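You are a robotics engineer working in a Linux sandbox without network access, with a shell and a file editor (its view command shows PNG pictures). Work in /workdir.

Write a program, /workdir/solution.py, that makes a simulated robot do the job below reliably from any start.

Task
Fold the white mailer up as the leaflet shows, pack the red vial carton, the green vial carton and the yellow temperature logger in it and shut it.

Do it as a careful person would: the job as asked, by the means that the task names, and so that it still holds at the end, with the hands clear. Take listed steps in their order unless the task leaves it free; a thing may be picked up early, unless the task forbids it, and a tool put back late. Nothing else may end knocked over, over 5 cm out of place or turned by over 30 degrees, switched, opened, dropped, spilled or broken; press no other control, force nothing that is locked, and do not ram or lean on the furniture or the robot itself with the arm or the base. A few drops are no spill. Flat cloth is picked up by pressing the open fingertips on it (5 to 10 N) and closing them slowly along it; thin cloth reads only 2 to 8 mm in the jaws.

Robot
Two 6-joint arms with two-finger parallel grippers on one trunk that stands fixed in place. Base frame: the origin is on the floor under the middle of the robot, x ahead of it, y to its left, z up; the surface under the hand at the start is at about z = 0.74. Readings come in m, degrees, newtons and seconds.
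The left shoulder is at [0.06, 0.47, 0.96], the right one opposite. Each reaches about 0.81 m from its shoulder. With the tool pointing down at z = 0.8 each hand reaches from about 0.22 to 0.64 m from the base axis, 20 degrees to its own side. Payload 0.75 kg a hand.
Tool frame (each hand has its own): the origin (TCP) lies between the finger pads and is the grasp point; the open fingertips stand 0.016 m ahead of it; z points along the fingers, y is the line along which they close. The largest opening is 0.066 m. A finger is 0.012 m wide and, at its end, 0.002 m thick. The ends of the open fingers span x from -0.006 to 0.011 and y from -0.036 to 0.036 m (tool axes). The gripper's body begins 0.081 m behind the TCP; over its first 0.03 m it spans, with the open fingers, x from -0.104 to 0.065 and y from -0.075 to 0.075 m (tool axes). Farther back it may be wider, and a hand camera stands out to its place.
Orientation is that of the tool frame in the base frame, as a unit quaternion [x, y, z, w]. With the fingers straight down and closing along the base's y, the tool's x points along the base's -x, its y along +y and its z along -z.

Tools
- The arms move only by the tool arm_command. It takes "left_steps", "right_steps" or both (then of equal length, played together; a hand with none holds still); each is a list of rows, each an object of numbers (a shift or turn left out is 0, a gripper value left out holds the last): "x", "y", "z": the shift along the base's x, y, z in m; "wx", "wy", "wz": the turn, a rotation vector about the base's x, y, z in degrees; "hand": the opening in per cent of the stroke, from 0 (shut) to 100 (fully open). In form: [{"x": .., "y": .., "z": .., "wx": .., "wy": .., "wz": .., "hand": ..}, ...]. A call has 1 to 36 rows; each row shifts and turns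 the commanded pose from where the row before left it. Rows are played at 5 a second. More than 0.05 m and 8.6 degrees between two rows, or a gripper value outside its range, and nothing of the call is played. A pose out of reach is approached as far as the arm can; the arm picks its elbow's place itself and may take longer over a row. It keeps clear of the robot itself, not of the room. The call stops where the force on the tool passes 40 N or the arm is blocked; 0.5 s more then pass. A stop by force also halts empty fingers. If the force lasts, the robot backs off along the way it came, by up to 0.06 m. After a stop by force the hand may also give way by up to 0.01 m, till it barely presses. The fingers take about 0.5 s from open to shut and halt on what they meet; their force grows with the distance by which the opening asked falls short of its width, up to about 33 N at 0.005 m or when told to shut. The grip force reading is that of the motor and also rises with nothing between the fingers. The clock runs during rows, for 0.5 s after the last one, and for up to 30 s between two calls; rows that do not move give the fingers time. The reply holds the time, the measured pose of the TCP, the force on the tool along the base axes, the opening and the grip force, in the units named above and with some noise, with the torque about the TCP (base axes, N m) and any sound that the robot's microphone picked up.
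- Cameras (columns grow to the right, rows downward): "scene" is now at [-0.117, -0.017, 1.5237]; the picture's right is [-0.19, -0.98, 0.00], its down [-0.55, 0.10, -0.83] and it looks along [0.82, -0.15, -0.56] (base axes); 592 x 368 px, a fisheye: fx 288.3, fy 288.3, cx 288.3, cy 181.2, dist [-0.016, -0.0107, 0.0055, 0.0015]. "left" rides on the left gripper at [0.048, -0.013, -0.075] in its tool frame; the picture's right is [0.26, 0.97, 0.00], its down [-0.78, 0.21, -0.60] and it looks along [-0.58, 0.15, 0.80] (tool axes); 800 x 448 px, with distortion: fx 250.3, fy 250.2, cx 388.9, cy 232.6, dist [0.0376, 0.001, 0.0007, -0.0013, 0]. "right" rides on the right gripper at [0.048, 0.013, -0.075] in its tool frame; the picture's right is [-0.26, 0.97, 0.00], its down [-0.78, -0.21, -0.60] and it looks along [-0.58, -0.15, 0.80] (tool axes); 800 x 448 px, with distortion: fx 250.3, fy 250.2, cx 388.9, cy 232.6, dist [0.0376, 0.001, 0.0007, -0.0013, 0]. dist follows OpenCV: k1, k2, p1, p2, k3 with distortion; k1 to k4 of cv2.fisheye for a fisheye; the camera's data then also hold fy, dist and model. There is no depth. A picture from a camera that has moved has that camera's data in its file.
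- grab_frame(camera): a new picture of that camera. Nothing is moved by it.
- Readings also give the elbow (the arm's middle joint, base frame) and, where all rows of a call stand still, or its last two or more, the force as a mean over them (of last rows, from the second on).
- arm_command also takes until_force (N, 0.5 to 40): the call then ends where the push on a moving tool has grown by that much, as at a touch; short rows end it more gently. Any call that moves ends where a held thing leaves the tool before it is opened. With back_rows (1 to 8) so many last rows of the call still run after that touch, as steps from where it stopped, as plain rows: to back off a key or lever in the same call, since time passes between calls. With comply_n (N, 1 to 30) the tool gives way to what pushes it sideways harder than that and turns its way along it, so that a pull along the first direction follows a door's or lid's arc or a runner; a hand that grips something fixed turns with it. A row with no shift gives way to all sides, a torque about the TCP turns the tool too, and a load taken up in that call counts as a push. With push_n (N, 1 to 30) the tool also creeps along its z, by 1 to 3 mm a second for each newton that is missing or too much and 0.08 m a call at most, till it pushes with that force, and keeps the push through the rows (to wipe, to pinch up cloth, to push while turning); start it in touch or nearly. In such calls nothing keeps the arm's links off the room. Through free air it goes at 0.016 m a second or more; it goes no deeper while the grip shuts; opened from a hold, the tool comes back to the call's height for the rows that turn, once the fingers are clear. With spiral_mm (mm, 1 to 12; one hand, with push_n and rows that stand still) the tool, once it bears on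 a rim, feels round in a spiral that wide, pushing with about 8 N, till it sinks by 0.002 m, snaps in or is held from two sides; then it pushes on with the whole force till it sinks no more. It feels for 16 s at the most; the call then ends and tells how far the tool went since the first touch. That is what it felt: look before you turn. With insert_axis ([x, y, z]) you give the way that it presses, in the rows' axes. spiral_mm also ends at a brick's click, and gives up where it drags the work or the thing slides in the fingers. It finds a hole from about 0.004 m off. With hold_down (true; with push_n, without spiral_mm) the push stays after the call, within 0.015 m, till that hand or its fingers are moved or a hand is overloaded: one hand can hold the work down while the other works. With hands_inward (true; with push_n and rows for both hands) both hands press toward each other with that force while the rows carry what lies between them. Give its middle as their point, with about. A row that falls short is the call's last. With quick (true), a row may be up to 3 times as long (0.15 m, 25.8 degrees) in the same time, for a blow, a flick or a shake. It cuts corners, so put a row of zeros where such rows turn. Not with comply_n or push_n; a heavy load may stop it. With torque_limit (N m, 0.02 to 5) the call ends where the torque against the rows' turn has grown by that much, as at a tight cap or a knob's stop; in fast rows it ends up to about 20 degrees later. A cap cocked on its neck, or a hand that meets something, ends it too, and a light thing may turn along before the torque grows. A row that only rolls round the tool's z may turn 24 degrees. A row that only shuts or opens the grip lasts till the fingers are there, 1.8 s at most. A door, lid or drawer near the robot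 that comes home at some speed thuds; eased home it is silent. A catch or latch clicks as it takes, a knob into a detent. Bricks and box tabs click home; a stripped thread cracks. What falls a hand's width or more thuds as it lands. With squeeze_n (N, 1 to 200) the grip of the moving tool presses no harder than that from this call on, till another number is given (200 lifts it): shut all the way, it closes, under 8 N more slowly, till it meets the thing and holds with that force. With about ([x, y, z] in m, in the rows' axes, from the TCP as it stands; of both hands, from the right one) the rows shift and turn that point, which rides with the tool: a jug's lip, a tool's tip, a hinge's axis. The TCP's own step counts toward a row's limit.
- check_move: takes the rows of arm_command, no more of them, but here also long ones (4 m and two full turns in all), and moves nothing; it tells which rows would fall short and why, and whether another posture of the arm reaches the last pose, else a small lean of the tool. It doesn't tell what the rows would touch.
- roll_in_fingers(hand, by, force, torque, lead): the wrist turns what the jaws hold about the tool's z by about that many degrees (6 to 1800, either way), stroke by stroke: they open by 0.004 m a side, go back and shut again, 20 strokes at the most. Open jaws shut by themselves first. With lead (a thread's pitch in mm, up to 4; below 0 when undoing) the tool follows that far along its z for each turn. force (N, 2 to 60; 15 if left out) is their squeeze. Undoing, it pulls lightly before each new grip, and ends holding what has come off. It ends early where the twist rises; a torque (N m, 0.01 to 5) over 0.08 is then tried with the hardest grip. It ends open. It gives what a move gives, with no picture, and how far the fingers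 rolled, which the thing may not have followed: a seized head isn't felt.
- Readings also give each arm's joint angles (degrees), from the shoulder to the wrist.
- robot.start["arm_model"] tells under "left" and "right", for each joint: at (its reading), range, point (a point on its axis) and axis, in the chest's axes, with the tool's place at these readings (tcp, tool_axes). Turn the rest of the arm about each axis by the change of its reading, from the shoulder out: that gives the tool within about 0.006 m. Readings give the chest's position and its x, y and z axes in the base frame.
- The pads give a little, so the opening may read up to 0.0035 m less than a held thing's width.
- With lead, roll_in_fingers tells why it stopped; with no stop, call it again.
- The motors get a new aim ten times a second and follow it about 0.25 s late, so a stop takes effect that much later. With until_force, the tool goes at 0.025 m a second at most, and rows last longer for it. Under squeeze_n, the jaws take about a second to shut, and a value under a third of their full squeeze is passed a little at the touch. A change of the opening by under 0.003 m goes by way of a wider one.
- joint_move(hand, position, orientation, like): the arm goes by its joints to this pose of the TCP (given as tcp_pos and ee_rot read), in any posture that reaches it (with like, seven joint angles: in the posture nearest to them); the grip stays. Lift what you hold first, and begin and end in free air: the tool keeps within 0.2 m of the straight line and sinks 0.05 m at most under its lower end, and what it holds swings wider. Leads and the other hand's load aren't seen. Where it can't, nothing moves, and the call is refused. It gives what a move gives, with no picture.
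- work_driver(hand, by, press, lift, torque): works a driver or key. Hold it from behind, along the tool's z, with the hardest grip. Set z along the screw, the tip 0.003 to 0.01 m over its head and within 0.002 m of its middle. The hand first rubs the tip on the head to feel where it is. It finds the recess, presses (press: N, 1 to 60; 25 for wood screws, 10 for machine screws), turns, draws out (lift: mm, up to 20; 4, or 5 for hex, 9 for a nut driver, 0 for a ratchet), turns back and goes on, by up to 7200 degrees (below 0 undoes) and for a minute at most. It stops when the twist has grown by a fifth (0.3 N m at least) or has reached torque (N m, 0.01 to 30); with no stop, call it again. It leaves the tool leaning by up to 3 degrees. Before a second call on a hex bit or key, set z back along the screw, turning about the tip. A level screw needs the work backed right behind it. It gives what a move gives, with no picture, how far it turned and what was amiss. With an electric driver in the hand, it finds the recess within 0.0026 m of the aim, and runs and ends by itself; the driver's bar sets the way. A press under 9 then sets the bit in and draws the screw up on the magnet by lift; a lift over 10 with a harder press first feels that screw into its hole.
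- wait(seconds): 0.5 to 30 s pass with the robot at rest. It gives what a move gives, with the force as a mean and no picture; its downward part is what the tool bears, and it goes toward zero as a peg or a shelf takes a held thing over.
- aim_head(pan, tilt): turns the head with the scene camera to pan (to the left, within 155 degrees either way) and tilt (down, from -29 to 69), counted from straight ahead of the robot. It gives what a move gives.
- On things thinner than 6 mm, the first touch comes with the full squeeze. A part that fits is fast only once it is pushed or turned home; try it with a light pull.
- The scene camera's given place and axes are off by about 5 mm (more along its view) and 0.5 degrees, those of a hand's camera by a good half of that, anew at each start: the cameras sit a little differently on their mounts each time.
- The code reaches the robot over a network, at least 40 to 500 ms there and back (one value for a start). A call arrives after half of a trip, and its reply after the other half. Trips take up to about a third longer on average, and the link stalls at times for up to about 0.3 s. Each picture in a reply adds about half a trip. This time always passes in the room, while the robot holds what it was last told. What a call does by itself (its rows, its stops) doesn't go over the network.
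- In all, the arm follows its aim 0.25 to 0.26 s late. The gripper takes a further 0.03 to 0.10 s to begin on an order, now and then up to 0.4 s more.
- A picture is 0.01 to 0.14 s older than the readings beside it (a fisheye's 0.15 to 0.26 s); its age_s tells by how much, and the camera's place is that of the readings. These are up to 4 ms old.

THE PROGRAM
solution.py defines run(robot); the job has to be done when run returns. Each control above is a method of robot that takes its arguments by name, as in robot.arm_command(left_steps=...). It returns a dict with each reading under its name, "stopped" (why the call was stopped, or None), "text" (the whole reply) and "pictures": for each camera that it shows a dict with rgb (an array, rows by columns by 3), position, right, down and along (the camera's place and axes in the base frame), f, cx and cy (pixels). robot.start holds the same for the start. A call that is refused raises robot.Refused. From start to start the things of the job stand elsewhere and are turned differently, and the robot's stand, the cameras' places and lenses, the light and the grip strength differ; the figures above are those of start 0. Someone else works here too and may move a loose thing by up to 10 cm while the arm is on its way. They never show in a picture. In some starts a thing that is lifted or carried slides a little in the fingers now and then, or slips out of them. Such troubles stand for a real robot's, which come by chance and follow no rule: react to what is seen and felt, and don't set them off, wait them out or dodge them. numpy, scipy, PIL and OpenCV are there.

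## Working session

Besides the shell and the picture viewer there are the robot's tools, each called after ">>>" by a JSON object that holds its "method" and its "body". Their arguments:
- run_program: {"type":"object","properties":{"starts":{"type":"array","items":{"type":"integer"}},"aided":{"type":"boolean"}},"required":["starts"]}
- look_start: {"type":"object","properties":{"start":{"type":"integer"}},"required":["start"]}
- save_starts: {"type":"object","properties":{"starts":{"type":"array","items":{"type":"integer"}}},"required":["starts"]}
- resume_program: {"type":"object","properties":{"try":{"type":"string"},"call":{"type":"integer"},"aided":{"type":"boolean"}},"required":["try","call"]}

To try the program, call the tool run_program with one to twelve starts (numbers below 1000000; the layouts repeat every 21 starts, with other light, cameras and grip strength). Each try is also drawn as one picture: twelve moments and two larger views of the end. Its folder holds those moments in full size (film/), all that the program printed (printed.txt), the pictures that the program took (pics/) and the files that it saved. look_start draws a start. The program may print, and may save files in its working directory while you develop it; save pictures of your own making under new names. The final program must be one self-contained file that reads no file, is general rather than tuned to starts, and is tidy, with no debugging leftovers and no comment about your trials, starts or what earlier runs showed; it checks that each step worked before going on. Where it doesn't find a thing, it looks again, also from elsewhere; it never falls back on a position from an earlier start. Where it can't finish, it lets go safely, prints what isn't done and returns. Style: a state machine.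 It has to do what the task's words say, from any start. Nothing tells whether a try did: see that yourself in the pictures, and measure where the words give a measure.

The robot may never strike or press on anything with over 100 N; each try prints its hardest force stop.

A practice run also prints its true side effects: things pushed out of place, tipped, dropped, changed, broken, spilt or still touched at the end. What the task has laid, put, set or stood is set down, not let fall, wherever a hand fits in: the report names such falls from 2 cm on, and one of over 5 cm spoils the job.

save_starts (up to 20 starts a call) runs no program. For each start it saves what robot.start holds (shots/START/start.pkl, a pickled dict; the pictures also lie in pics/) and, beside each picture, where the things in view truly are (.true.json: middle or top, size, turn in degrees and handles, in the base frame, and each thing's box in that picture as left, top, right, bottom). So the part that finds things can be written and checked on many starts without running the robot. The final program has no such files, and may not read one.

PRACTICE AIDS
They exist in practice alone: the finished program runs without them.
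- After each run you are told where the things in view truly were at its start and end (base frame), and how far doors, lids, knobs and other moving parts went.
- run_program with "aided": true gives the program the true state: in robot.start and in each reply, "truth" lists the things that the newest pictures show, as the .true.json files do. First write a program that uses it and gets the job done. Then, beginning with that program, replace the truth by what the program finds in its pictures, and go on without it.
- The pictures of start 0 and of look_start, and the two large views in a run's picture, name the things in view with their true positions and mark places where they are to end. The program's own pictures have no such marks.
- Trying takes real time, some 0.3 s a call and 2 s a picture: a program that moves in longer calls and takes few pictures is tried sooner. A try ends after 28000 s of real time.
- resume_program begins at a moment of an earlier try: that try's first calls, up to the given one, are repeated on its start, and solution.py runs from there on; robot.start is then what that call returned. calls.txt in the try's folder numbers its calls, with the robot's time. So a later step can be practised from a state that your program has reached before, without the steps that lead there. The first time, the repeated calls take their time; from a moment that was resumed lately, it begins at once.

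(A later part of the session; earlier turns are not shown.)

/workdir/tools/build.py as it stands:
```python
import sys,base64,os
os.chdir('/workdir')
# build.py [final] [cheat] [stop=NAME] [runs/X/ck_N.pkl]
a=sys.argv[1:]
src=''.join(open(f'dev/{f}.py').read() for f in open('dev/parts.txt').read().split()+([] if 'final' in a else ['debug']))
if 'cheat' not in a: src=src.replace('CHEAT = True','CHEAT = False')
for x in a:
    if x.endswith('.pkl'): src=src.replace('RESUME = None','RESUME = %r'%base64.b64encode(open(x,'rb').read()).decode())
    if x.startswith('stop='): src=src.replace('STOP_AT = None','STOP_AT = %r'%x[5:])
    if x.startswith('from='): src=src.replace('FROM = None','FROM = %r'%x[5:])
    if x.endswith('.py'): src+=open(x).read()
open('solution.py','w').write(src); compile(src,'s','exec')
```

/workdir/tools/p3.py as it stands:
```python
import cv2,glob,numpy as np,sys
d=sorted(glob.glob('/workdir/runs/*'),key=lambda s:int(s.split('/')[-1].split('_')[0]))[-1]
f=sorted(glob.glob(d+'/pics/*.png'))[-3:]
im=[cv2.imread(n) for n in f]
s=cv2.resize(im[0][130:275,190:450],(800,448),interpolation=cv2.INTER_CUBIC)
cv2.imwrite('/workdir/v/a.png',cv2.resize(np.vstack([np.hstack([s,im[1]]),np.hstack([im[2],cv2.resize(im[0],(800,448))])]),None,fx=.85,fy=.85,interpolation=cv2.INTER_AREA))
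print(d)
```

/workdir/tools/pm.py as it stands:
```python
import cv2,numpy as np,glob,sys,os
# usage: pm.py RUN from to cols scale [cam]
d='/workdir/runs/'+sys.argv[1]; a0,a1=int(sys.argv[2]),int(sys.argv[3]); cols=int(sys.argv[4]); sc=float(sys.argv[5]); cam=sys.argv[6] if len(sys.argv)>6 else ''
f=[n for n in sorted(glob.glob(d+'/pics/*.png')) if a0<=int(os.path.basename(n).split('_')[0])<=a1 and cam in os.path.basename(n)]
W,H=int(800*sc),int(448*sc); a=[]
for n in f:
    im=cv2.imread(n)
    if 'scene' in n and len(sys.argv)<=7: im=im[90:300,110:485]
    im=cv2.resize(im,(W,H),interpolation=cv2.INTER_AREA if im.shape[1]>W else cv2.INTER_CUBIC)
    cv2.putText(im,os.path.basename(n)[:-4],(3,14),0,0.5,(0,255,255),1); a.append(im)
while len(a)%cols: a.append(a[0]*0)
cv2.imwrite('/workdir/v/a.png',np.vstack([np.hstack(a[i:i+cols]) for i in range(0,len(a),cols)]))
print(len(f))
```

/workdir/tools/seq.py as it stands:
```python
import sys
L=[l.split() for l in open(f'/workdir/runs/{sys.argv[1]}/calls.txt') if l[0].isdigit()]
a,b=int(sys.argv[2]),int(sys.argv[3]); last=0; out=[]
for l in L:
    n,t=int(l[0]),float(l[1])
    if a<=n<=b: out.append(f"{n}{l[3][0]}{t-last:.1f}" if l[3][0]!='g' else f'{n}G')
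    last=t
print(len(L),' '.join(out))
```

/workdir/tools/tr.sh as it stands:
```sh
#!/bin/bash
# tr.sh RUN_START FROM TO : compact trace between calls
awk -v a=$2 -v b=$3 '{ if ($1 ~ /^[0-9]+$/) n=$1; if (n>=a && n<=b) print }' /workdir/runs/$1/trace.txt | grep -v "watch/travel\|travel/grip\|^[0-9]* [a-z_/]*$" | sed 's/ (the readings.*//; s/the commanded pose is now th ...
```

View /workdir/v/a.png

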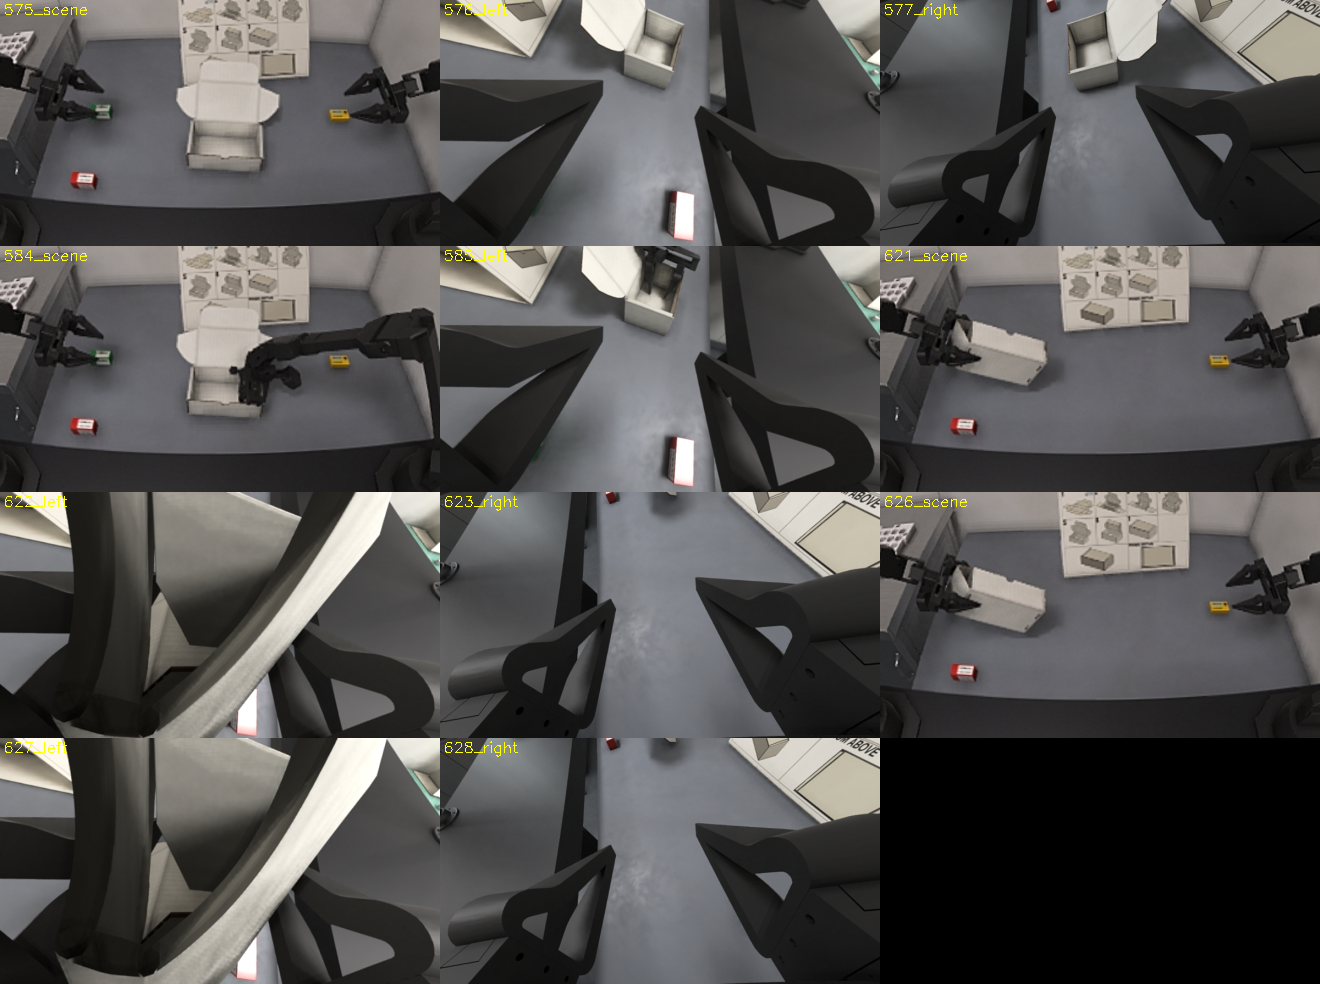

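```bash
cd /workdir; for r in "102_start76 505 522" "102_start74 537 555"; do bash tools/tr.sh $r 300 | grep -v "watch\|travel" | cut -c1-150; done; cat > solution.py <<'E'
import numpy as np
def run(robot):
    print([l for l in robot.start['text'].split('\n') if not l.startswith(('left_', 'right_', 'chest', 'head pan', 'truth'))][:6])
    seen = {}
    for cam in ('scene', 'left', 'right'):
        r = robot.grab_frame(camera=cam)
        for t in r.get('truth') or []:
            seen[t['name']] = t
    print({k.replace('white mailer ', ''): round(t['now']) for k, t in seen.items() if 'now' in t})
    r = robot.wait(seconds=0.5)
    print({k: np.round(v, 3).tolist() for k, v in r.items() if k.endswith(('_pos', 'wrist_force', 'width'))})
E
```

```text
505 lock_side/roll_side L 9,88,29 off 9,-4,11 F 15,-17,6 w8.4 R -0,-29,4 off 0,-2,-1 F -2,-2,26 w39.9 Ltop=70 Linner=110
506 roll_side/grip L 9,88,29 off 9,-4,11 F 13,-16,5 w8.4
509 lock_side/roll_side R -0,-28,4 off 0,-2,-1 F -1,-1,25 w39.9 Ltop=72 Linner=108
510 lock_side/roll_side L 9,88,28 off 9,-4,16 F -3,4,29 w8.5 Ltop=77 Linner=103
512 roll_side/grip L 10,89,29 off 1,0,-3 F 5,-8,-2 w23.8 Linner=101
513 lock_side/roll_side L -0,82,52 off -0,1,-8 F 11,-10,-8 w38.6 R -0,-28,4 off 0,-2,-1 F -2,-1,25 w39.9
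514 lock_side/roll_side L -2,78,41 off -2,1,-3 F -9,10,3 w41.6 R -0,-28,4 off 0,-2,-1 F -1,-2,25 w39.9
515 lock_side/roll_side L 9,85,20 off 9,6,8 F -8,23,15 w34.7 R 1,-30,3 off 1,-3,-2 F -2,-6,26 w39.9 [white 383,-44,1,-93,0]
516 lock_side/roll_side L 3,89,16 off 3,-3,-2 F 14,-21,0 w8.4 R -0,-28,4 off 0,-2,-1 F -2,-2,24 w39.9
517 roll_side/grip [white 382,-42,1,-92,0]
518 roll_side/grip L 3,89,16 off 3,-3,-2 F 14,-20,-0 w9.1 Ltop=79
<519> lock_side/roll_side heard: click, click
519 lock_side/roll_side L 3,89,16 off 3,-3,1 F 10,-16,14 w9.2
520 lock_side/roll_side L 3,89,16 off 0,0,-4 F 13,-17,-3 w9.1 R -0,-28,3 off 0,-1,-2 F -2,-4,25 w39.9
521 roll_side/grip L 2,90,16 off -1,1,-4 F 3,-4,-2 w23.7 Linner=99
522 lock_side/roll_side L -2,92,88 off -2,2,-12 F -1,0,-7 w23.7
537 lock_side/roll_side L 8,83,31 off 8,-9,13 F 15,-21,4 w20.0 Ltop=91 Linner=72
538 roll_side/grip R -1,-26,5 off -1,-0,-0 F -2,-2,21 w39.6
539 roll_side/grip L 7,83,31 off 7,-9,13 F 16,-21,4 w19.8 R -1,-26,5 off -2,-0,-0 F -1,-1,20 w39.6 Linner=74
540 lock_side/roll_side L 7,83,31 off 7,-9,16 F 6,-9,26 w19.8
541 lock_side/roll_side L 7,83,31 off 7,-9,18 F 1,-2,26 w20.1 R -1,-26,5 off -1,-0,-0 F -0,1,21 w39.6
542 lock_side/roll_side Ltop=90
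543 lock_side/roll_side L 7,83,30 off -0,-0,-4 F 12,-13,-4 w19.9
544 roll_side/grip L 7,83,30 off -0,-0,-4 F 7,-9,-4 w24.3 Ltop=88
545 lock_side/roll_side L -1,82,52 off -1,2,-8 F 9,-7,-6 w41.2 Ltop=64 Louter=80 Linner=48
546 lock_side/roll_side L -1,77,44 off -1,0,-1 F -9,9,6 w41.8 Ltop=71 Louter=84 Linner=54
547 lock_side/roll_side L 8,78,30 off 8,-1,17 F -16,29,19 w34.3 R 0,-27,4 off -1,-1,-1 F -1,-5,21 w39.6 Ltop=86 Louter=88 Linner=65
548 lock_side/roll_side L 9,85,31 off 9,-7,13 F 14,-17,4 w15.1 R -0,-26,5 off -1,-1,-0 F -1,-2,20 w39.6 Ltop=76 Linner=94
549 roll_side/grip L 9,85,31 off 9,-7,13 F 13,-15,4 w13.0 Ltop=71 Linner=102
550 roll_side/grip L 8,86,31 off 8,-6,13 F 12,-16,4 w12.5 Linner=105
551 lock_side/roll_side L 8,86,29 off 8,-6,14 F 8,-9,20 w12.6
552 lock_side/roll_side L 8,86,27 off 8,-6,14 F 3,-2,23 w12.6 R -0,-26,5 off -1,-1,-0 F 0,-1,19 w39.6
553 lock_side/roll_side L 8,86,25 off 8,-6,13 F -6,8,24 w12.6
554 lock_side/roll_side L 7,87,25 off -0,1,-4 F -5,5,-6 w8.8 Louter=90 Linner=110
555 roll_side/grip L 11,87,26 off 3,0,-3 F -6,6,-4 w23.9 Ltop=69
```

>>> {"method": "resume_program", "body": {"try": "107_start114", "call": 525, "aided": true}}

```text
start 114: the program ran to its end; ended at 675 s after 4 calls; force stops 0; side effects: mailer is still touched; mailer left side is still touched; mailer left inner is still touched; picture: runs/112_start114/film.png
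truly, at the start (base frame, m): white mailer middle [0.328, -0.036, 0.741], turned -112.0 degrees; red vial carton middle [0.37, 0.25, 0.756], turned -116.0 degrees; white mailer inside top [0.332, -0.037, 0.743], turned -112.0 degrees; green vial carton middle [0.484, 0.282, 0.756], turned -93.0 degrees; yellow temperature logger middle [0.452, -0.354, 0.749], turned -72.0 degrees; white mailer left front ear middle [0.294, 0.101, 0.741], turned to -0.0 degrees (shut 90.0, open 0.0); white mailer left wall top middle [0.389, 0.112, 0.741], turned to 0.0 degrees (shut 90.0, open 0.0); white mailer left outer wall middle [0.376, 0.08, 0.741], turned to -0.0 degrees (shut 90.0, open 0.0); white mailer left inner wall middle [0.402, 0.144, 0.741], turned to 0.0 degrees (shut 90.0, open 0.0); white mailer left back ear middle [0.449, 0.037, 0.741], turned to 0.0 degrees (shut 90.0, open 0.0); white mailer front wall middle [0.25, -0.003, 0.741], turned to 0.0 degrees (shut 90.0, open 0.0); white mailer right outer wall middle [0.281, -0.151, 0.741], turned to -0.0 degrees (shut 90.0, open 0.0); white mailer right back ear middle [0.363, -0.173, 0.741], turned to 0.0 degrees (shut 90.0, open 0.0); white mailer back wall middle [0.408, -0.069, 0.741], turned to -0.0 degrees (shut 90.0, open 0.0); white mailer right wall top middle [0.267, -0.184, 0.741], turned to 0.0 degrees (shut 90.0, open 0.0); white mailer right inner wall middle [0.254, -0.215, 0.741], turned to 0.0 degrees (shut 90.0, open 0.0)
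truly, at the end (base frame, m): white mailer middle [0.378, -0.043, 0.741], turned -93.0 degrees; red vial carton middle [0.275, 0.321, 0.756], turned -90.0 degrees; white mailer inside top [0.382, -0.043, 0.743], turned -93.0 degrees; green vial carton middle [0.514, 0.32, 0.756], turned -91.0 degrees; yellow temperature logger middle [0.509, -0.403, 0.749], turned -91.0 degrees; white mailer left outer wall middle [0.384, 0.05, 0.773], turned to 90.2 degrees (shut 90.0, open 0.0); white mailer left inner wall middle [0.383, 0.044, 0.776], turned to 110.2 degrees (shut 90.0, open 0.0); white mailer left wall top middle [0.384, 0.046, 0.806], turned to 69.9 degrees (shut 90.0, open 0.0); white mailer right inner wall middle [0.373, -0.129, 0.775], turned to 99.5 degrees (shut 90.0, open 0.0); white mailer right outer wall middle [0.373, -0.136, 0.773], turned to 89.6 degrees (shut 90.0, open 0.0); white mailer right wall top middle [0.373, -0.133, 0.805], turned to 79.8 degrees (shut 90.0, open 0.0); white mailer front wall middle [0.325, -0.04, 0.773], turned to 91.1 degrees (shut 90.0, open 0.0); white mailer back wall middle [0.434, -0.046, 0.773], turned to 87.6 degrees (shut 90.0, open 0.0); white mailer left lid wing middle [0.479, 0.056, 0.84], turned to 4.6 degrees (shut 90.0, open 0.0); white mailer lid middle [0.474, -0.049, 0.839], turned to -46.6 degrees (shut 90.0, open 0.0); white mailer right lid wing middle [0.468, -0.154, 0.839], turned to 1.1 degrees (shut 90.0, open 0.0)
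truly, parts that move: white mailer left front ear turns from 90 (shut) to 0 (open) degrees: -0 at the start, -0 to -0 on the way, -0 at the end; white mailer left wall top turns from 90 (shut) to 0 (open) degrees: 0 at the start, 0 to 97.9 on the way, 69.9 at the end; white mailer left outer wall turns from 90 (shut) to 0 (open) degrees: -0 at the start, -0 to 90.2 on the way, 90.2 at the end; white mailer left inner wall turns from 90 (shut) to 0 (open) degrees: 0 at the start, 0 to 110.2 on the way, 110.2 at the end; white mailer left back ear turns from 90 (shut) to 0 (open) degrees: 0 at the start, 0 to 0 on the way, 0 at the end; white mailer front wall turns from 90 (shut) to 0 (open) degrees: 0 at the start, 0 to 91.1 on the way, 91.1 at the end; white mailer right outer wall turns from 90 (shut) to 0 (open) degrees: -0 at the start, -0 to 89.6 on the way, 89.6 at the end; white mailer right back ear turns from 90 (shut) to 0 (open) degrees: 0 at the start, 0 to 0 on the way, 0 at the end
['time: 673.3', "left joints allow a turn about the tool's z of: [220.0, -120.0]"]
{'left outer wall': 90, 'left inner wall': 110, 'left wall top': 70, 'right inner wall': 100, 'right outer wall': 90, 'right wall top': 80, 'front wall': 91, 'back wall': 88, 'left lid wing': 5, 'lid': -47, 'right lid wing': 1, 'tuck flap': -1}
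{'left_tcp_pos': [0.387, 0.046, 0.767], 'left_wrist_force': [11.9, -18.0, -5.1], 'left_gripper_width': 0.009, 'right_tcp_pos': [0.375, -0.089, 0.758], 'right_wrist_force': [-1.1, -2.4, 24.3], 'right_gripper_width': 0.04}
```

```bash
cd /workdir; python3 tools/seq.py 107_start116 40 125; ls runs/107_start116/pics | grep png | tail -32 | tr '\n' ' '; python3 tools/pm.py 107_start116 50 150 3 0.55 left; sed -n '/^def notice/,/^def in_mailer/p' dev/track.py
```

```text
156 40G 41G 42G 43a1.9 44j1.5 45j1.6 46G 47j3.1 48j1.2 49G 50a1.7 51a1.1 52a1.1 53a1.1 54a0.9 55a0.8 56a1.7 57j1.0 58j0.8 59a1.3 60a1.3 61a1.3 62a1.3 63a2.1 64a1.2 65j2.2 66a1.1 67G 68G 69G 70a8.0 71j2.2 72G 73a1.8 74a1.1 75a1.1 76a1.0 77a0.9 78a0.9 79a1.7 80j1.0 81j0.8 82a1.3 83a1.4 84a1.3 85a1.3 86a2.1 87a1.1 88j2.3 89a1.3 90G 91G 92G 93a8.8 94j2.2 95G 96a1.7 97a1.1 98a1.1 99a1.1 100a1.0 101a0.9 102a1.7 103j0.9 104j0.9 105a1.3 106a1.3 107a1.3 108a1.3 109a2.1 110a1.1 111j2.2 112a1.5 113G 114G 115G 116a8.5 117j2.4 118j1.2 119G 120a1.7 121a1.1 122a1.1 123a1.1 124a1.0 125a0.8
000_scene.png 006_scene.png 008_left.png 011_left.png 013_left.png 017_right.png 020_right.png 022_right.png 030_scene.png 031_left.png 032_right.png 049_scene.png 050_left.png 051_right.png 056_left.png 059_left.png 081_scene.png 082_left.png 083_right.png 087_left.png 109_scene.png 110_left.png 111_right.png 115_left.png 136_scene.png 137_left.png 138_right.png 143_left.png 163_scene.png 164_left.png 165_right.png 170_left.png 9
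def notice(rig, item, view):
    """Whether a picture shows a thing; its pose is taken from there unless it lies about where it was."""
    patch = coloured(view, item)
    if patch and (item.pose is None or np.hypot(*(patch[1] - item.pose[:3, 3])[:2]) > 0.04):
        item.pose = fit_item(item, view, patch)[0]
    return bool(patch)


def sight_item(rig, item, hand):
    """Takes a thing's pose from the hand that is over it, or roughly from the head. Tells whether it is sure."""
    fits = []
    for camera in (hand, None):
        view = rig.look(camera)
        patch = coloured(view, item)
        if patch:
            fits.append(fit_item(item, view, patch, TABLE + CARD * in_mailer(rig, patch[1])))
            if camera and fits[0][1] > 0.75:
                break
    if not fits:
        item.pose = None
        raise Trouble(f'the {item.name} is gone')
    place = max(fits, key=lambda fit: fit[1])[0]
    at_rest = gap(place, item.pose)[0] < 0.008
    item.pose = place if place[:3, 0] @ item.pose[:3, 0] > 0 else place @ turn(UP, 180)
    return camera is hand and at_rest


def in_mailer(rig, point):
```

View /workdir/v/a.png

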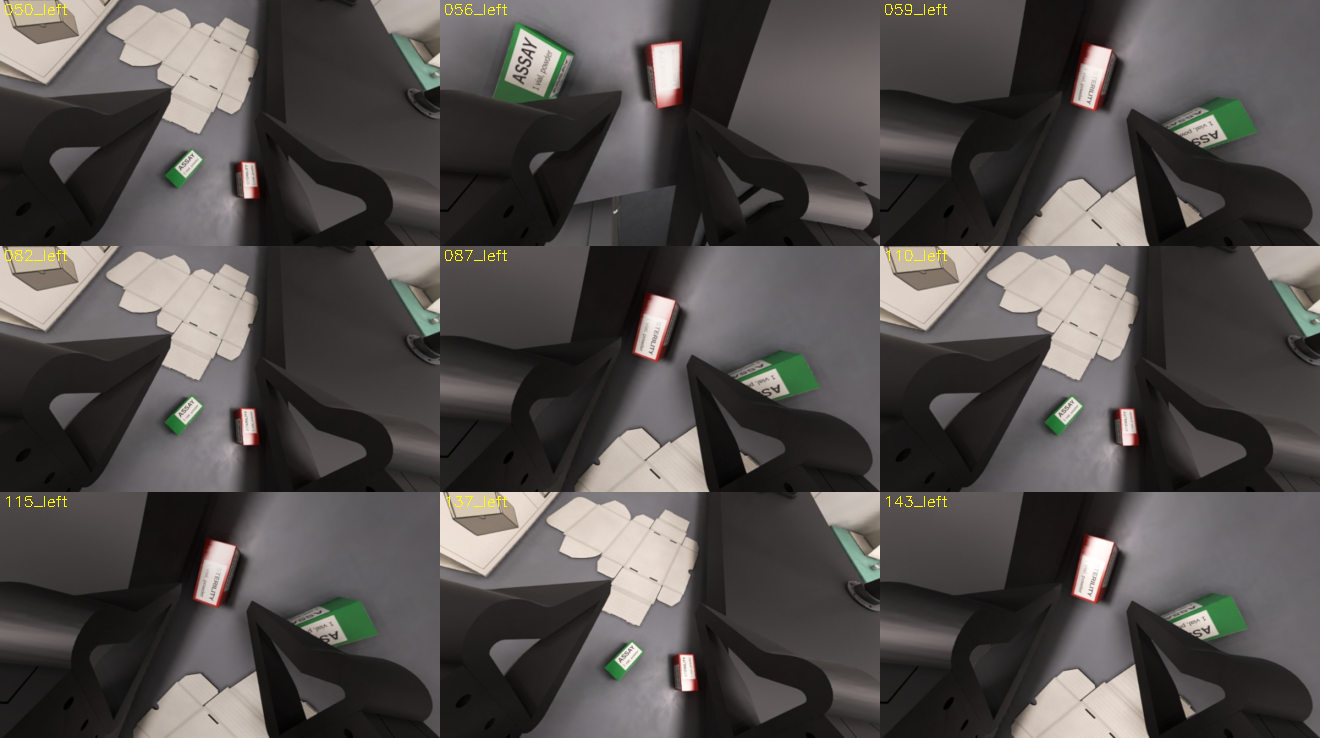

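```bash
cd /workdir; cat > solution.py <<'E'
import numpy as np
def run(robot):
    def show(r):
        print({k: np.round(v, 4).tolist() for k, v in r.items() if k.startswith('left') and k.endswith(('_pos', 'force', 'width', 'rot'))}, [(t['centre'], t.get('yaw'), t.get('tilt')) for t in r.get('truth') or [] if 'red' in t['name']])
    show(robot.start)
    for cam in ('scene', 'left', 'right'):
        robot.grab_frame(camera=cam)
    for i in range(3):
        show(robot.arm_command(left_steps=[{'z': 0.006}, {'z': 0.006}, {}]))
E
```

```text
(no output)
```

>>> {"method": "resume_program", "body": {"try": "107_start116", "call": 56, "aided": true}}

```text
start 116: the program ran to its end; ended at 78 s after 6 calls; force stops 0; side effects: carton sterility is still touched; picture: runs/113_start116/film.png
truly, at the start (base frame, m): white mailer middle [0.29, -0.01, 0.741], turned -104.0 degrees; red vial carton middle [0.209, 0.269, 0.756], turned -80.0 degrees; white mailer inside top [0.294, -0.011, 0.743], turned -104.0 degrees; green vial carton middle [0.331, 0.273, 0.756], turned -120.0 degrees; yellow temperature logger middle [0.456, -0.373, 0.749], turned -79.0 degrees; white mailer left inner wall middle [0.336, 0.179, 0.741], turned to 0.0 degrees (shut 90.0, open 0.0); white mailer left wall top middle [0.328, 0.145, 0.741], turned to 0.0 degrees (shut 90.0, open 0.0); white mailer left outer wall middle [0.319, 0.111, 0.741], turned to -0.0 degrees (shut 90.0, open 0.0); white mailer left back ear middle [0.398, 0.081, 0.741], turned to 0.0 degrees (shut 90.0, open 0.0); white mailer left front ear middle [0.235, 0.12, 0.741], turned to -0.0 degrees (shut 90.0, open 0.0); white mailer right outer wall middle [0.26, -0.131, 0.741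], turned to -0.0 degrees (shut 90.0, open 0.0); white mailer left lid wing middle [0.479, 0.052, 0.741], turned to 0.0 degrees (shut 90.0, open 0.0); white mailer right wall top middle [0.252, -0.165, 0.741], turned to 0.0 degrees (shut 90.0, open 0.0); white mailer right back ear middle [0.344, -0.14, 0.741], turned to 0.0 degrees (shut 90.0, open 0.0); white mailer right front ear middle [0.181, -0.101, 0.741], turned to -0.0 degrees (shut 90.0, open 0.0); white mailer right inner wall middle [0.244, -0.199, 0.741], turned to 0.0 degrees (shut 90.0, open 0.0)
truly, at the end (base frame, m): white mailer middle [0.324, -0.034, 0.742], turned -101.0 degrees; red vial carton middle [0.205, 0.274, 0.783], turned -79.0 degrees; white mailer inside top [0.328, -0.035, 0.743], turned -101.0 degrees; green vial carton middle [0.331, 0.273, 0.756], turned -120.0 degrees; yellow temperature logger middle [0.456, -0.373, 0.749], turned -79.0 degrees; white mailer left front ear middle [0.264, 0.094, 0.742], turned to 0.0 degrees (shut 90.0, open 0.0); white mailer left inner wall middle [0.362, 0.156, 0.742], turned to -0.0 degrees (shut 90.0, open 0.0); white mailer left wall top middle [0.356, 0.123, 0.742], turned to 0.0 degrees (shut 90.0, open 0.0); white mailer left outer wall middle [0.349, 0.088, 0.742], turned to 0.0 degrees (shut 90.0, open 0.0); white mailer right inner wall middle [0.286, -0.224, 0.742], turned to -0.0 degrees (shut 90.0, open 0.0); white mailer right wall top middle [0.293, -0.191, 0.742], turned to -0.0 degrees (shut 90.0, open 0.0); white mailer right outer wall middle [0.299, -0.157, 0.742], turned to 0.1 degrees (shut 90.0, open 0.0); white mailer right back ear middle [0.384, -0.162, 0.742], turned to 0.0 degrees (shut 90.0, open 0.0); white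 mailer front wall middle [0.241, -0.017, 0.742], turned to 0.2 degrees (shut 90.0, open 0.0); white mailer right lid wing middle [0.47, -0.171, 0.742], turned to 0.0 degrees (shut 90.0, open 0.0); white mailer left back ear middle [0.429, 0.061, 0.742], turned to 0.0 degrees (shut 90.0, open 0.0)
truly, parts that move: white mailer left inner wall turns from 90 (shut) to 0 (open) degrees: 0 at the start, 0 to 0 on the way, -0 at the end; white mailer left wall top turns from 90 (shut) to 0 (open) degrees: 0 at the start, 0 to 0 on the way, 0 at the end; white mailer left outer wall turns from 90 (shut) to 0 (open) degrees: -0 at the start, -0 to -0 on the way, 0 at the end; white mailer left back ear turns from 90 (shut) to 0 (open) degrees: 0 at the start, 0 to 0 on the way, 0 at the end; white mailer left front ear turns from 90 (shut) to 0 (open) degrees: -0 at the start, -0 to -0 on the way, 0 at the end; white mailer right outer wall turns from 90 (shut) to 0 (open) degrees: -0 at the start, -0 to 0.1 on the way, 0.1 at the end; white mailer left lid wing turns from 90 (shut) to 0 (open) degrees: 0 at the start, 0 to 0 on the way, 0 at the end; white mailer right wall top turns from 90 (shut) to 0 (open) degrees: 0 at the start, 0 to 0 on the way, -0 at the end
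{'left_tcp_pos': [0.2146, 0.2667, 0.7757], 'left_ee_rot': [0.615, 0.752, -0.086, -0.223], 'left_wrist_force': [-0.3, -0.6, 6.0], 'left_mean force': [1.62, -0.75, 4.74], 'left_gripper_width': 0.0363, 'left_grasp_force': 12.7} [([0.21, 0.269, 0.756], -80.0, 0)]
{'left_tcp_pos': [0.2108, 0.2695, 0.7801], 'left_ee_rot': [0.61, 0.752, -0.086, -0.236], 'left_wrist_force': [4.5, -5.5, -6.7], 'left_gripper_width': 0.0349, 'left_grasp_force': 12.7} [([0.206, 0.273, 0.759], -79.0, 5)]
{'left_tcp_pos': [0.2107, 0.2697, 0.7928], 'left_ee_rot': [0.611, 0.751, -0.087, -0.236], 'left_wrist_force': [4.0, -4.1, -7.6], 'left_gripper_width': 0.0347, 'left_grasp_force': 13.8} [([0.206, 0.273, 0.772], -79.0, 5)]
{'left_tcp_pos': [0.2097, 0.2707, 0.8043], 'left_ee_rot': [0.611, 0.75, -0.086, -0.239], 'left_wrist_force': [0.7, 0.2, -7.2], 'left_gripper_width': 0.0347, 'left_grasp_force': 13.0} [([0.205, 0.274, 0.783], -79.0, 5)]
```

```bash
cd /workdir; python3 tools/p3.py; python3 tools/seq.py 107_start111 640 900; tail -c 600 runs/107_start111/printed.txt | head -1; python3 tools/pm.py 107_start111 700 1000 4 0.42
```

```text
/workdir/runs/113_start116
933 640a1.2 641a1.1 642j3.0 643a1.1 644G 645G 646a1.6 647j3.6 648a1.4 649a4.5 650a2.8 651j3.6 652a1.2 653G 654G 655a1.3 656a0.7 657a2.1 658j2.1 659a1.3 660G 661G 662G 663a1.4 664j1.9 665j2.0 666j2.6 667j1.0 668a1.6 669a1.0 670a0.9 671a0.8 672a4.0 673G 674G 675a1.5 676j2.3 677j1.3 678a1.4 679a4.6 680a2.7 681j1.4 682j2.3 683a1.2 684G 685G 686a1.3 687a0.8 688a2.0 689j1.2 690j2.0 691a1.3 692G 693G 694G 695G 696G 697G 698a1.7 699j1.2 700j1.9 701G 702a1.6 703a1.1 704a1.0 705a0.9 706a0.8 707a0.8 708a1.5 709a7.8 710a2.0 711a1.4 712a1.0 713a0.9 714a1.0 715a0.7 716a0.8 717a1.4 718a1.2 719a1.1 720j3.2 721j1.1 722a1.5 723G 724G 725G 726G 727G 728G 729a1.8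 730j1.4 731j3.4 732G 733a1.7 734a1.0 735a1.0 736a0.9 737a0.8 738a0.8 739a1.9 740a4.6 741a1.4 742a1.0 743a0.9 744a1.0 745a0.8 746a0.8 747a1.7 748a1.2 749a1.2 750j1.3 751j1.8 752j2.2 753j1.0 754a1.2 755G 756G 757G 758G 759G 760G 761a1.7 762j2.1 763j1.8 764j1.0 765a1.0 766a1.0 767a0.9 768a1.1 769a1.0 770a0.9 771a0.8 772a0.8 773a1.9 774a1.0 775a1.4 776j1.4 777j2.6 778a1.2 779G 780G 781G 782a1.5 783j2.5 784G 785G 786j0.8 787j0.8 788a1.2 789a1.9 790a1.0 791j2.4 792G 793G 794G 795G 796G 797G 798a1.4 799j2.5 800G 801G 802G 803a1.3 804a1.9 805a1.0 806a1.0 807a1.1 808a0.8 809a0.8 810a0.7 811a0.8 812a2.8 813a1.4 814j2.6 815a1.3 816G 817G 818G 819a1.5 820j2.6 821G 822G 823j0.9 824j0.7 825a1.2 826a2.0 827a0.9 828j2.5 829G 830G 831G 832G 833G 834G 835a1.4 836j2.6 837G 838a1.3 839a1.7 840a1.0 841a1.0 842a1.2 843a0.7 844a0.8 845a0.7 846a0.8 847a2.8 848a1.4 849j2.5 850a1.4 851G 852G 853G 854a1.6 855j2.6 856G 857G 858j0.9 859j0.8 860a1.4 861a1.9 862a1.0 863j2.4 864G 865G 866G 867G 868G 869G 870a1.4 871j2.6 872G 873a1.3 874a1.7 875a1.0 876a1.0 877a1.1 878a0.8 879a0.8 880a0.8 881a0.8 882a2.8 883a1.4 884j2.5 885a1.4 886G 887G 888G 889a1.6 890j3.0 891j1.1 892G 893G 894j0.9 895j0.7 896a1.0 897a2.0 898a0.9 899j2.4 900G
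back wall: stopped in row 4 (left hand): the force on the tool passed its limit at 40 N
79
```

```bash
cd /workdir; ls runs/107_start111/pics | grep png | awk -F_ '$1>=790 && $1<=890' | tr '\n' ' '; python3 tools/pm.py 107_start111 795 885 3 0.55 right; cp v/a.png v/b.png;  python3 tools/pm.py 107_start111 795 850 3 0.55 scene full; python3 -c "
import cv2,numpy as np
a,b=cv2.imread('/workdir/v/a.png'),cv2.imread('/workdir/v/b.png');cv2.imwrite('/workdir/v/a.png',np.vstack([a[:492],b]))"
```

```text
791_scene.png 792_left.png 793_right.png 794_scene.png 795_left.png 796_right.png 815_scene.png 816_left.png 817_right.png 820_right.png 821_scene.png 828_scene.png 829_left.png 830_right.png 831_scene.png 832_left.png 833_right.png 836_right.png 837_scene.png 838_right.png 852_scene.png 853_left.png 854_right.png 857_right.png 858_scene.png 865_scene.png 866_left.png 867_right.png 868_scene.png 869_left.png 870_right.png 873_right.png 887_scene.png 888_left.png 889_right.png 12
5
```

View /workdir/v/a.png

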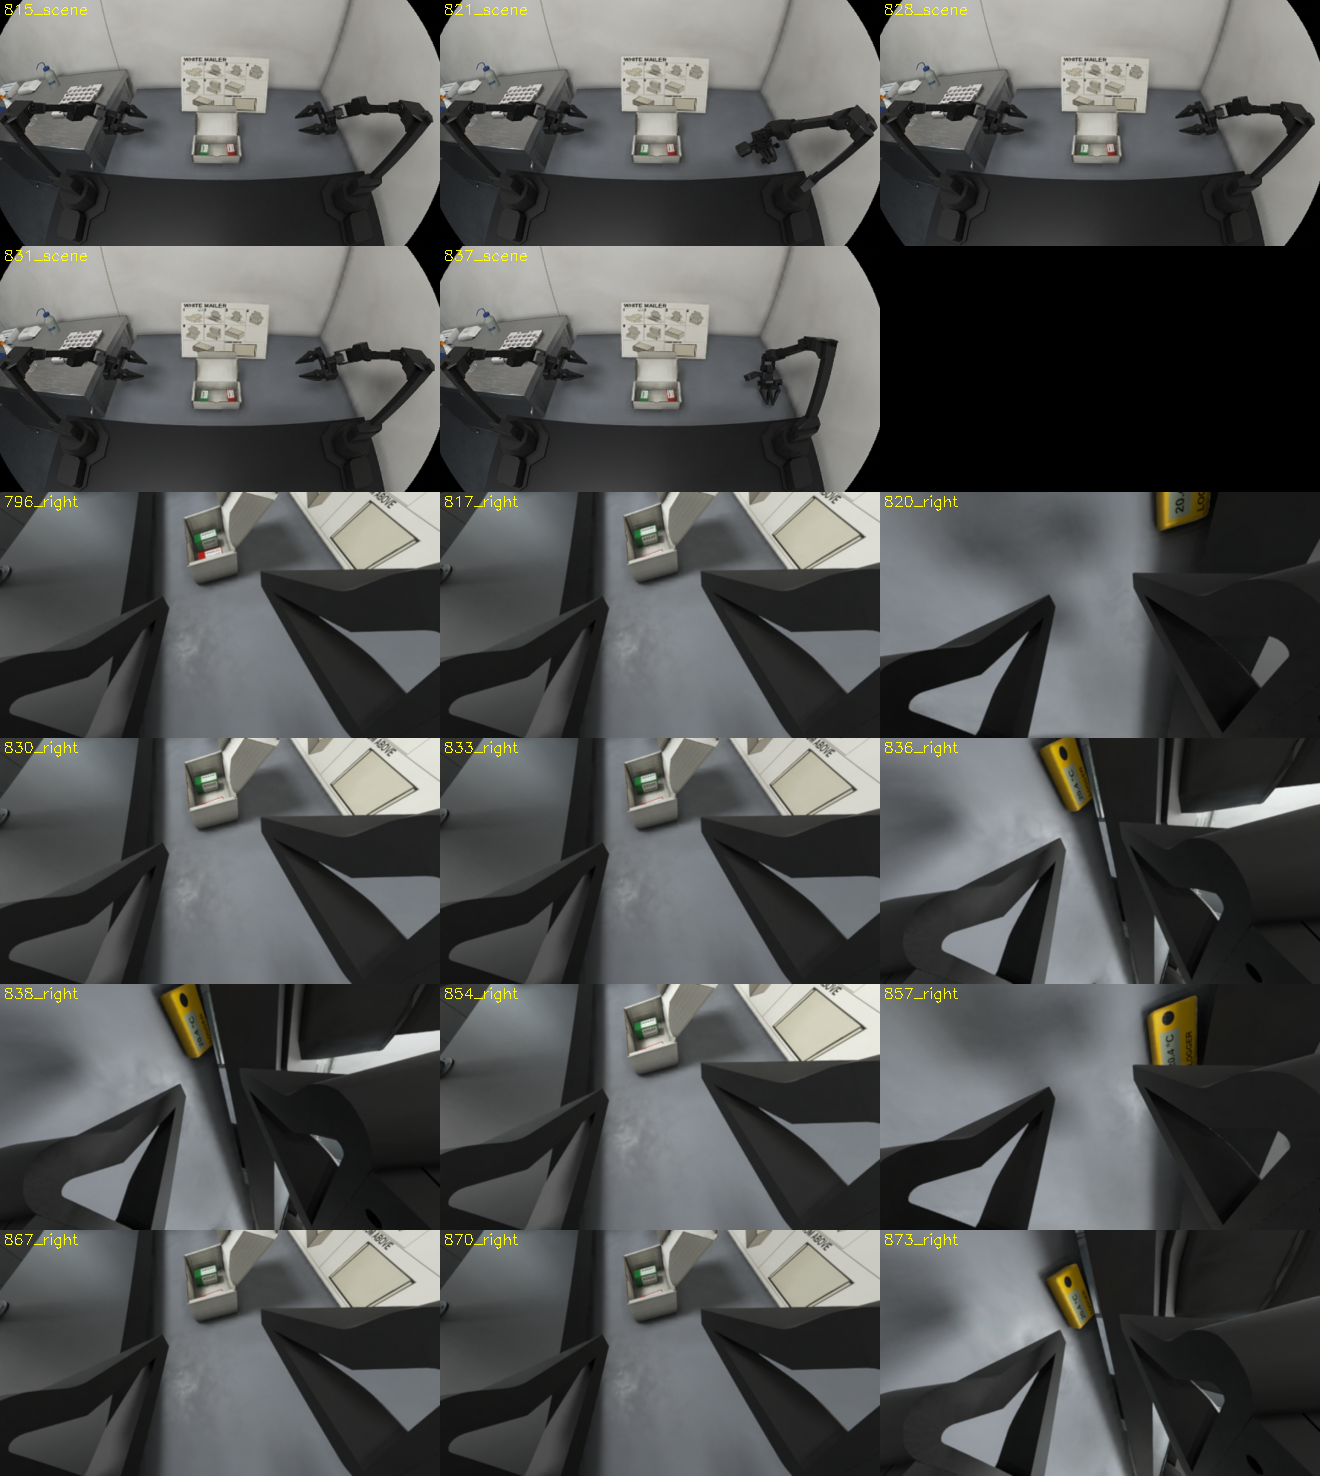

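```bash
cd /workdir; cat > solution.py <<'E'
import numpy as np
def run(robot):
    def show(r):
        print({k: np.round(v, 4).tolist() for k, v in r.items() if k.startswith('right') and k.endswith(('_pos', 'wrist_force', 'width', 'rot', 'angles'))}, [(t['centre'], t.get('yaw'), t.get('tilt')) for t in r.get('truth') or [] if 'yellow' in t['name']])
    show(robot.start)
    for cam in ('scene', 'left', 'right'):
        robot.grab_frame(camera=cam)
    for i in range(4):
        show(robot.arm_command(right_steps=[{'x': 0.008}, {'x': 0.008}, {}]))
E
```

```text
(no output)
```

>>> {"method": "resume_program", "body": {"try": "107_start111", "call": 811, "aided": true}}

```text
start 111: the program ran to its end; ended at 1020 s after 7 calls; force stops 1, the hardest at 40 N; side effects: none; picture: runs/114_start111/film.png
truly, at the start (base frame, m): white mailer middle [0.28, -0.041, 0.741], turned -117.0 degrees; red vial carton middle [0.276, 0.232, 0.756], turned -112.0 degrees; white mailer inside top [0.284, -0.043, 0.743], turned -117.0 degrees; green vial carton middle [0.493, 0.25, 0.756], turned -73.0 degrees; yellow temperature logger middle [0.226, -0.434, 0.749], turned -82.0 degrees; white mailer right lid wing middle [0.384, -0.211, 0.741], turned to 0.0 degrees (shut 90.0, open 0.0); white mailer right back ear middle [0.304, -0.18, 0.741], turned to 0.0 degrees (shut 90.0, open 0.0); white mailer left front ear middle [0.256, 0.098, 0.741], turned to -0.0 degrees (shut 90.0, open 0.0); white mailer lid middle [0.431, -0.117, 0.741], turned to -0.0 degrees (shut 90.0, open 0.0); white mailer left outer wall middle [0.336, 0.071, 0.741], turned to -0.0 degrees (shut 90.0, open 0.0); white mailer back wall middle [0.357, -0.08,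 0.741], turned to -0.0 degrees (shut 90.0, open 0.0); white mailer left wall top middle [0.352, 0.102, 0.741], turned to 0.0 degrees (shut 90.0, open 0.0); white mailer front wall middle [0.204, -0.003, 0.741], turned to 0.0 degrees (shut 90.0, open 0.0); white mailer tuck flap middle [0.503, -0.153, 0.741], turned to -0.0 degrees (shut 90.0, open 0.0); white mailer left inner wall middle [0.367, 0.132, 0.741], turned to 0.0 degrees (shut 90.0, open 0.0); white mailer right outer wall middle [0.224, -0.153, 0.741], turned to -0.0 degrees (shut 90.0, open 0.0)
truly, at the end (base frame, m): white mailer middle [0.361, -0.008, 0.741], turned -91.0 degrees; red vial carton middle [0.354, -0.063, 0.759], turned 5.0 degrees; white mailer inside top [0.365, -0.008, 0.743], turned -91.0 degrees; green vial carton middle [0.354, 0.044, 0.759], turned -6.0 degrees; yellow temperature logger middle [0.21, -0.492, 0.749], turned -81.0 degrees; white mailer left lid wing middle [0.437, 0.072, 0.858], turned to 89.7 degrees (shut 90.0, open 0.0); white mailer left wall top middle [0.363, 0.082, 0.805], turned to 84.4 degrees (shut 90.0, open 0.0); white mailer left outer wall middle [0.363, 0.085, 0.773], turned to 89.6 degrees (shut 90.0, open 0.0); white mailer left inner wall middle [0.363, 0.078, 0.774], turned to 94.9 degrees (shut 90.0, open 0.0); white mailer tuck flap middle [0.485, -0.011, 0.906], turned to 53.2 degrees (shut 90.0, open 0.0); white mailer lid middle [0.451, -0.01, 0.841], turned to -46.4 degrees (shut 90.0, open 0.0); white mailer front wall middle [0.307, -0.007, 0.773], turned to 90.1 degrees (shut 90.0, open 0.0); white mailer back wall middle [0.415, -0.009, 0.773], turned to 91.1 degrees (shut 90.0, open 0.0); white mailer right wall top middle [0.358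, -0.144, 0.791], turned to 46.9 degrees (shut 90.0, open 0.0); white mailer right lid wing middle [0.433, -0.092, 0.858], turned to 89.6 degrees (shut 90.0, open 0.0); white mailer right outer wall middle [0.359, -0.123, 0.765], turned to 46.9 degrees (shut 90.0, open 0.0)
truly, parts that move: white mailer right lid wing turns from 90 (shut) to 0 (open) degrees: 0 at the start, -8.6 to 172 on the way, 89.6 at the end; white mailer right back ear turns from 90 (shut) to 0 (open) degrees: 0 at the start, -76.8 to 172 on the way, 89.4 at the end; white mailer left front ear turns from 90 (shut) to 0 (open) degrees: -0 at the start, -76.4 to 172 on the way, 89.5 at the end; white mailer lid turns from 90 (shut) to 0 (open) degrees: -0 at the start, -91.9 to 1.7 on the way, -46.4 at the end; white mailer left outer wall turns from 90 (shut) to 0 (open) degrees: -0 at the start, -0.1 to 90.4 on the way, 89.6 at the end; white mailer back wall turns from 90 (shut) to 0 (open) degrees: -0 at the start, -0 to 162.6 on the way, 91.1 at the end; white mailer left wall top turns from 90 (shut) to 0 (open) degrees: 0 at the start, -0.3 to 98.5 on the way, 84.4 at the end; white mailer front wall turns from 90 (shut) to 0 (open) degrees: 0 at the start, 0 to 162.7 on the way, 90.1 at the end
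{'right_tcp_pos': [0.2056, -0.4943, 0.7673], 'right_ee_rot': [0.649, -0.614, -0.299, 0.336], 'right_wrist_force': [-2.2, 0.5, 22.2], 'right_gripper_width': 0.0001, 'right_joint angles': [-1.9, 34.5, 0.0, 128.7, -5.9, 70.1, -90.4]} [([0.193, -0.492, 0.749], -81.0, 0)]
{'right_tcp_pos': [0.218, -0.4949, 0.7674], 'right_ee_rot': [0.647, -0.614, -0.3, 0.339], 'right_wrist_force': [-11.2, 0.1, 20.4], 'right_gripper_width': 0.0001, 'right_joint angles': [-1.9, 35.5, 0.0, 125.8, -5.9, 72.4, -90.3]} [([0.194, -0.492, 0.749], -81.0, 0)]
{'right_tcp_pos': [0.2336, -0.4952, 0.7675], 'right_ee_rot': [0.646, -0.615, -0.3, 0.339], 'right_wrist_force': [-12.3, 0.1, 18.1], 'right_gripper_width': 0.0001, 'right_joint angles': [-1.9, 36.6, 0.0, 122.3, -5.8, 74.7, -90.4]} [([0.21, -0.492, 0.749], -81.0, 0)]
{'right_tcp_pos': [0.254, -0.495, 0.7633], 'right_ee_rot': [0.65, -0.617, -0.293, 0.332], 'right_wrist_force': [-7.7, -0.8, 4.4], 'right_gripper_width': 0.0001, 'right_joint angles': [-1.8, 38.1, 0.0, 118.3, -5.6, 76.0, -90.9]} [([0.21, -0.492, 0.749], -81.0, 0)]
{'right_tcp_pos': [0.2694, -0.4952, 0.7626], 'right_ee_rot': [0.651, -0.617, -0.294, 0.332], 'right_wrist_force': [-8.8, 0.7, 4.8], 'right_gripper_width': 0.0001, 'right_joint angles': [-1.7, 39.4, 0.0, 114.7, -5.5, 78.3, -91.1]} [([0.21, -0.492, 0.749], -81.0, 0)]
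```

```bash
cd /workdir; python3 tools/p3.py
```

```text
/workdir/runs/114_start111
```

View /workdir/v/a.png

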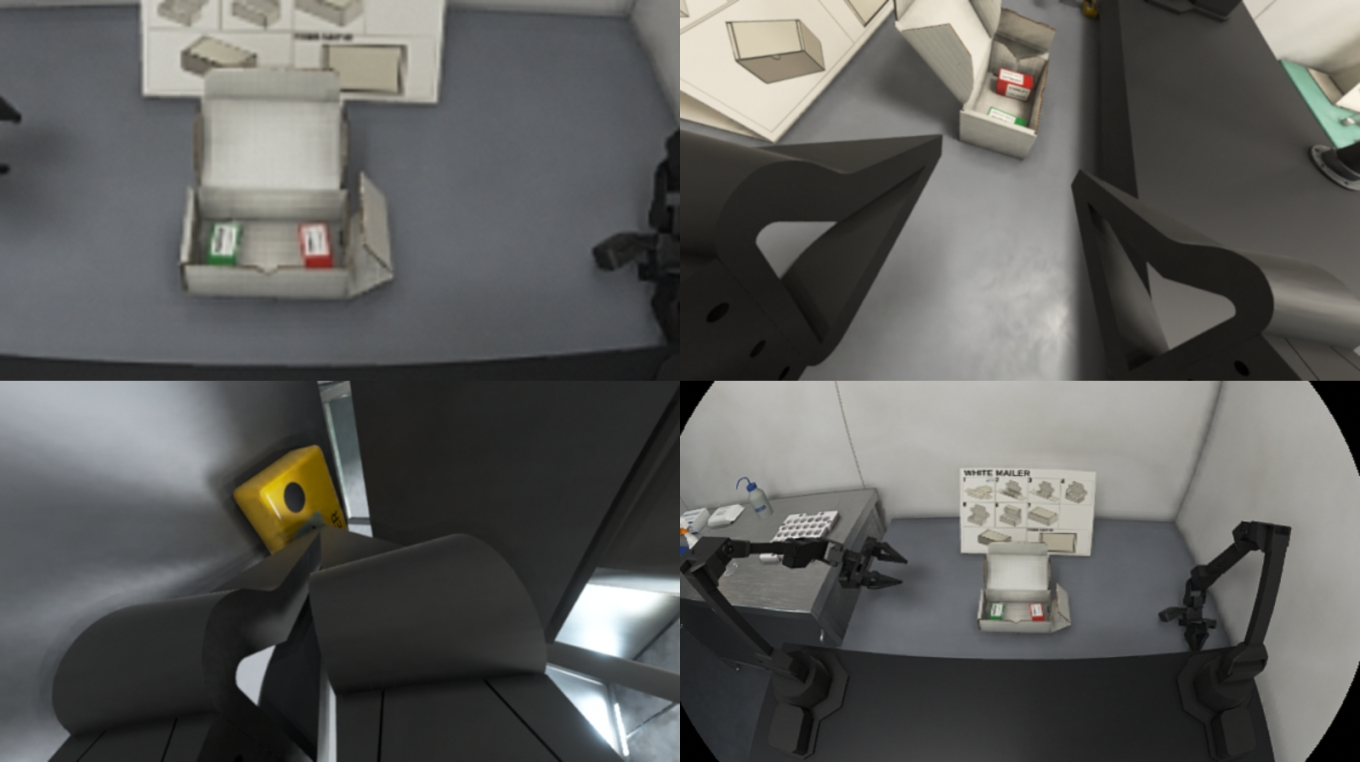

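```bash
cd /workdir; python3 tools/build.py; cat tools/ck.py; cat tools/reach.py | head -30; sed -n '/^def room_for/,/^def gripper_balls/p' dev/rig.py; sed -n '/^class Item/,/^def /p' dev/*.py | head -30
```

```text
exec(open('/workdir/tools/ds.py').read())
def ck(path):
    class U(pickle.Unpickler):
        def persistent_load(s, n): return None if n == 'ROBOT' else globals()[n]
    return U(open('/workdir/runs/'+path+'.pkl','rb')).load()[1]
exec(open('/workdir/tools/ck.py').read())
rig=ck('102_start81/ck_71')
k=int(sys.argv[1]); item=rig.items[k]; hand=rig.left if k<2 else rig.right
for o in rig.items:
    if o is not item: o.pose=None
for x in eval(sys.argv[2]):
    row=[]
    for y in eval(sys.argv[3]):
        s=''
        for yaw in (0,45,90,135):
            item.pose=on_table(x,y,yaw); spot=on_table(0.3,hand.sign*0.35-0.04,0)
            r=route_of(rig,hand,item,item.pose,[shift(0,0,0.04)@spot,spot])
            s+='.' if r is None else str(int(np.degrees(np.arccos(-r[1][2,2]))//10))
        row.append(s)
    print(x,row,flush=True)
def room_for(centres, radii):
    """How far balls stay from the solids."""
    nearest = np.clip(centres[:, None], SOLIDS[:, 0], SOLIDS[:, 1])
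    return (np.linalg.norm(centres[:, None] - nearest, axis=2).min(1) - radii).min()


def gripper_balls(tcp, width):
class Item:
    """A box-shaped thing; its frame lies on the table under its middle, with x along its length."""

    def __init__(self, name, size, place, hue, spread, vivid):
        self.name, self.size = name, mm(*size)
        self.place = place      # where it is laid across the floor of the mailer, mm to the left of the middle
        self.hue, self.spread, self.vivid = hue, spread, vivid
        self.pose = None
        self.packed = False

    def points(self, place=None):
        shares = lattice(np.linspace(-0.5, 0.5, 5), np.linspace(-0.5, 0.5, 3), np.linspace(0, 1, 3))
        return apply(self.pose if place is None else place, shares * self.size)


# ---------------------------------------------------------------- holding and sliding the mailer
# Lengths that pass through mm(), and those in the tables of keys, are millimetres in the mailer's frame.

def lower(rig, hand, p, along, closing, width, z):
```

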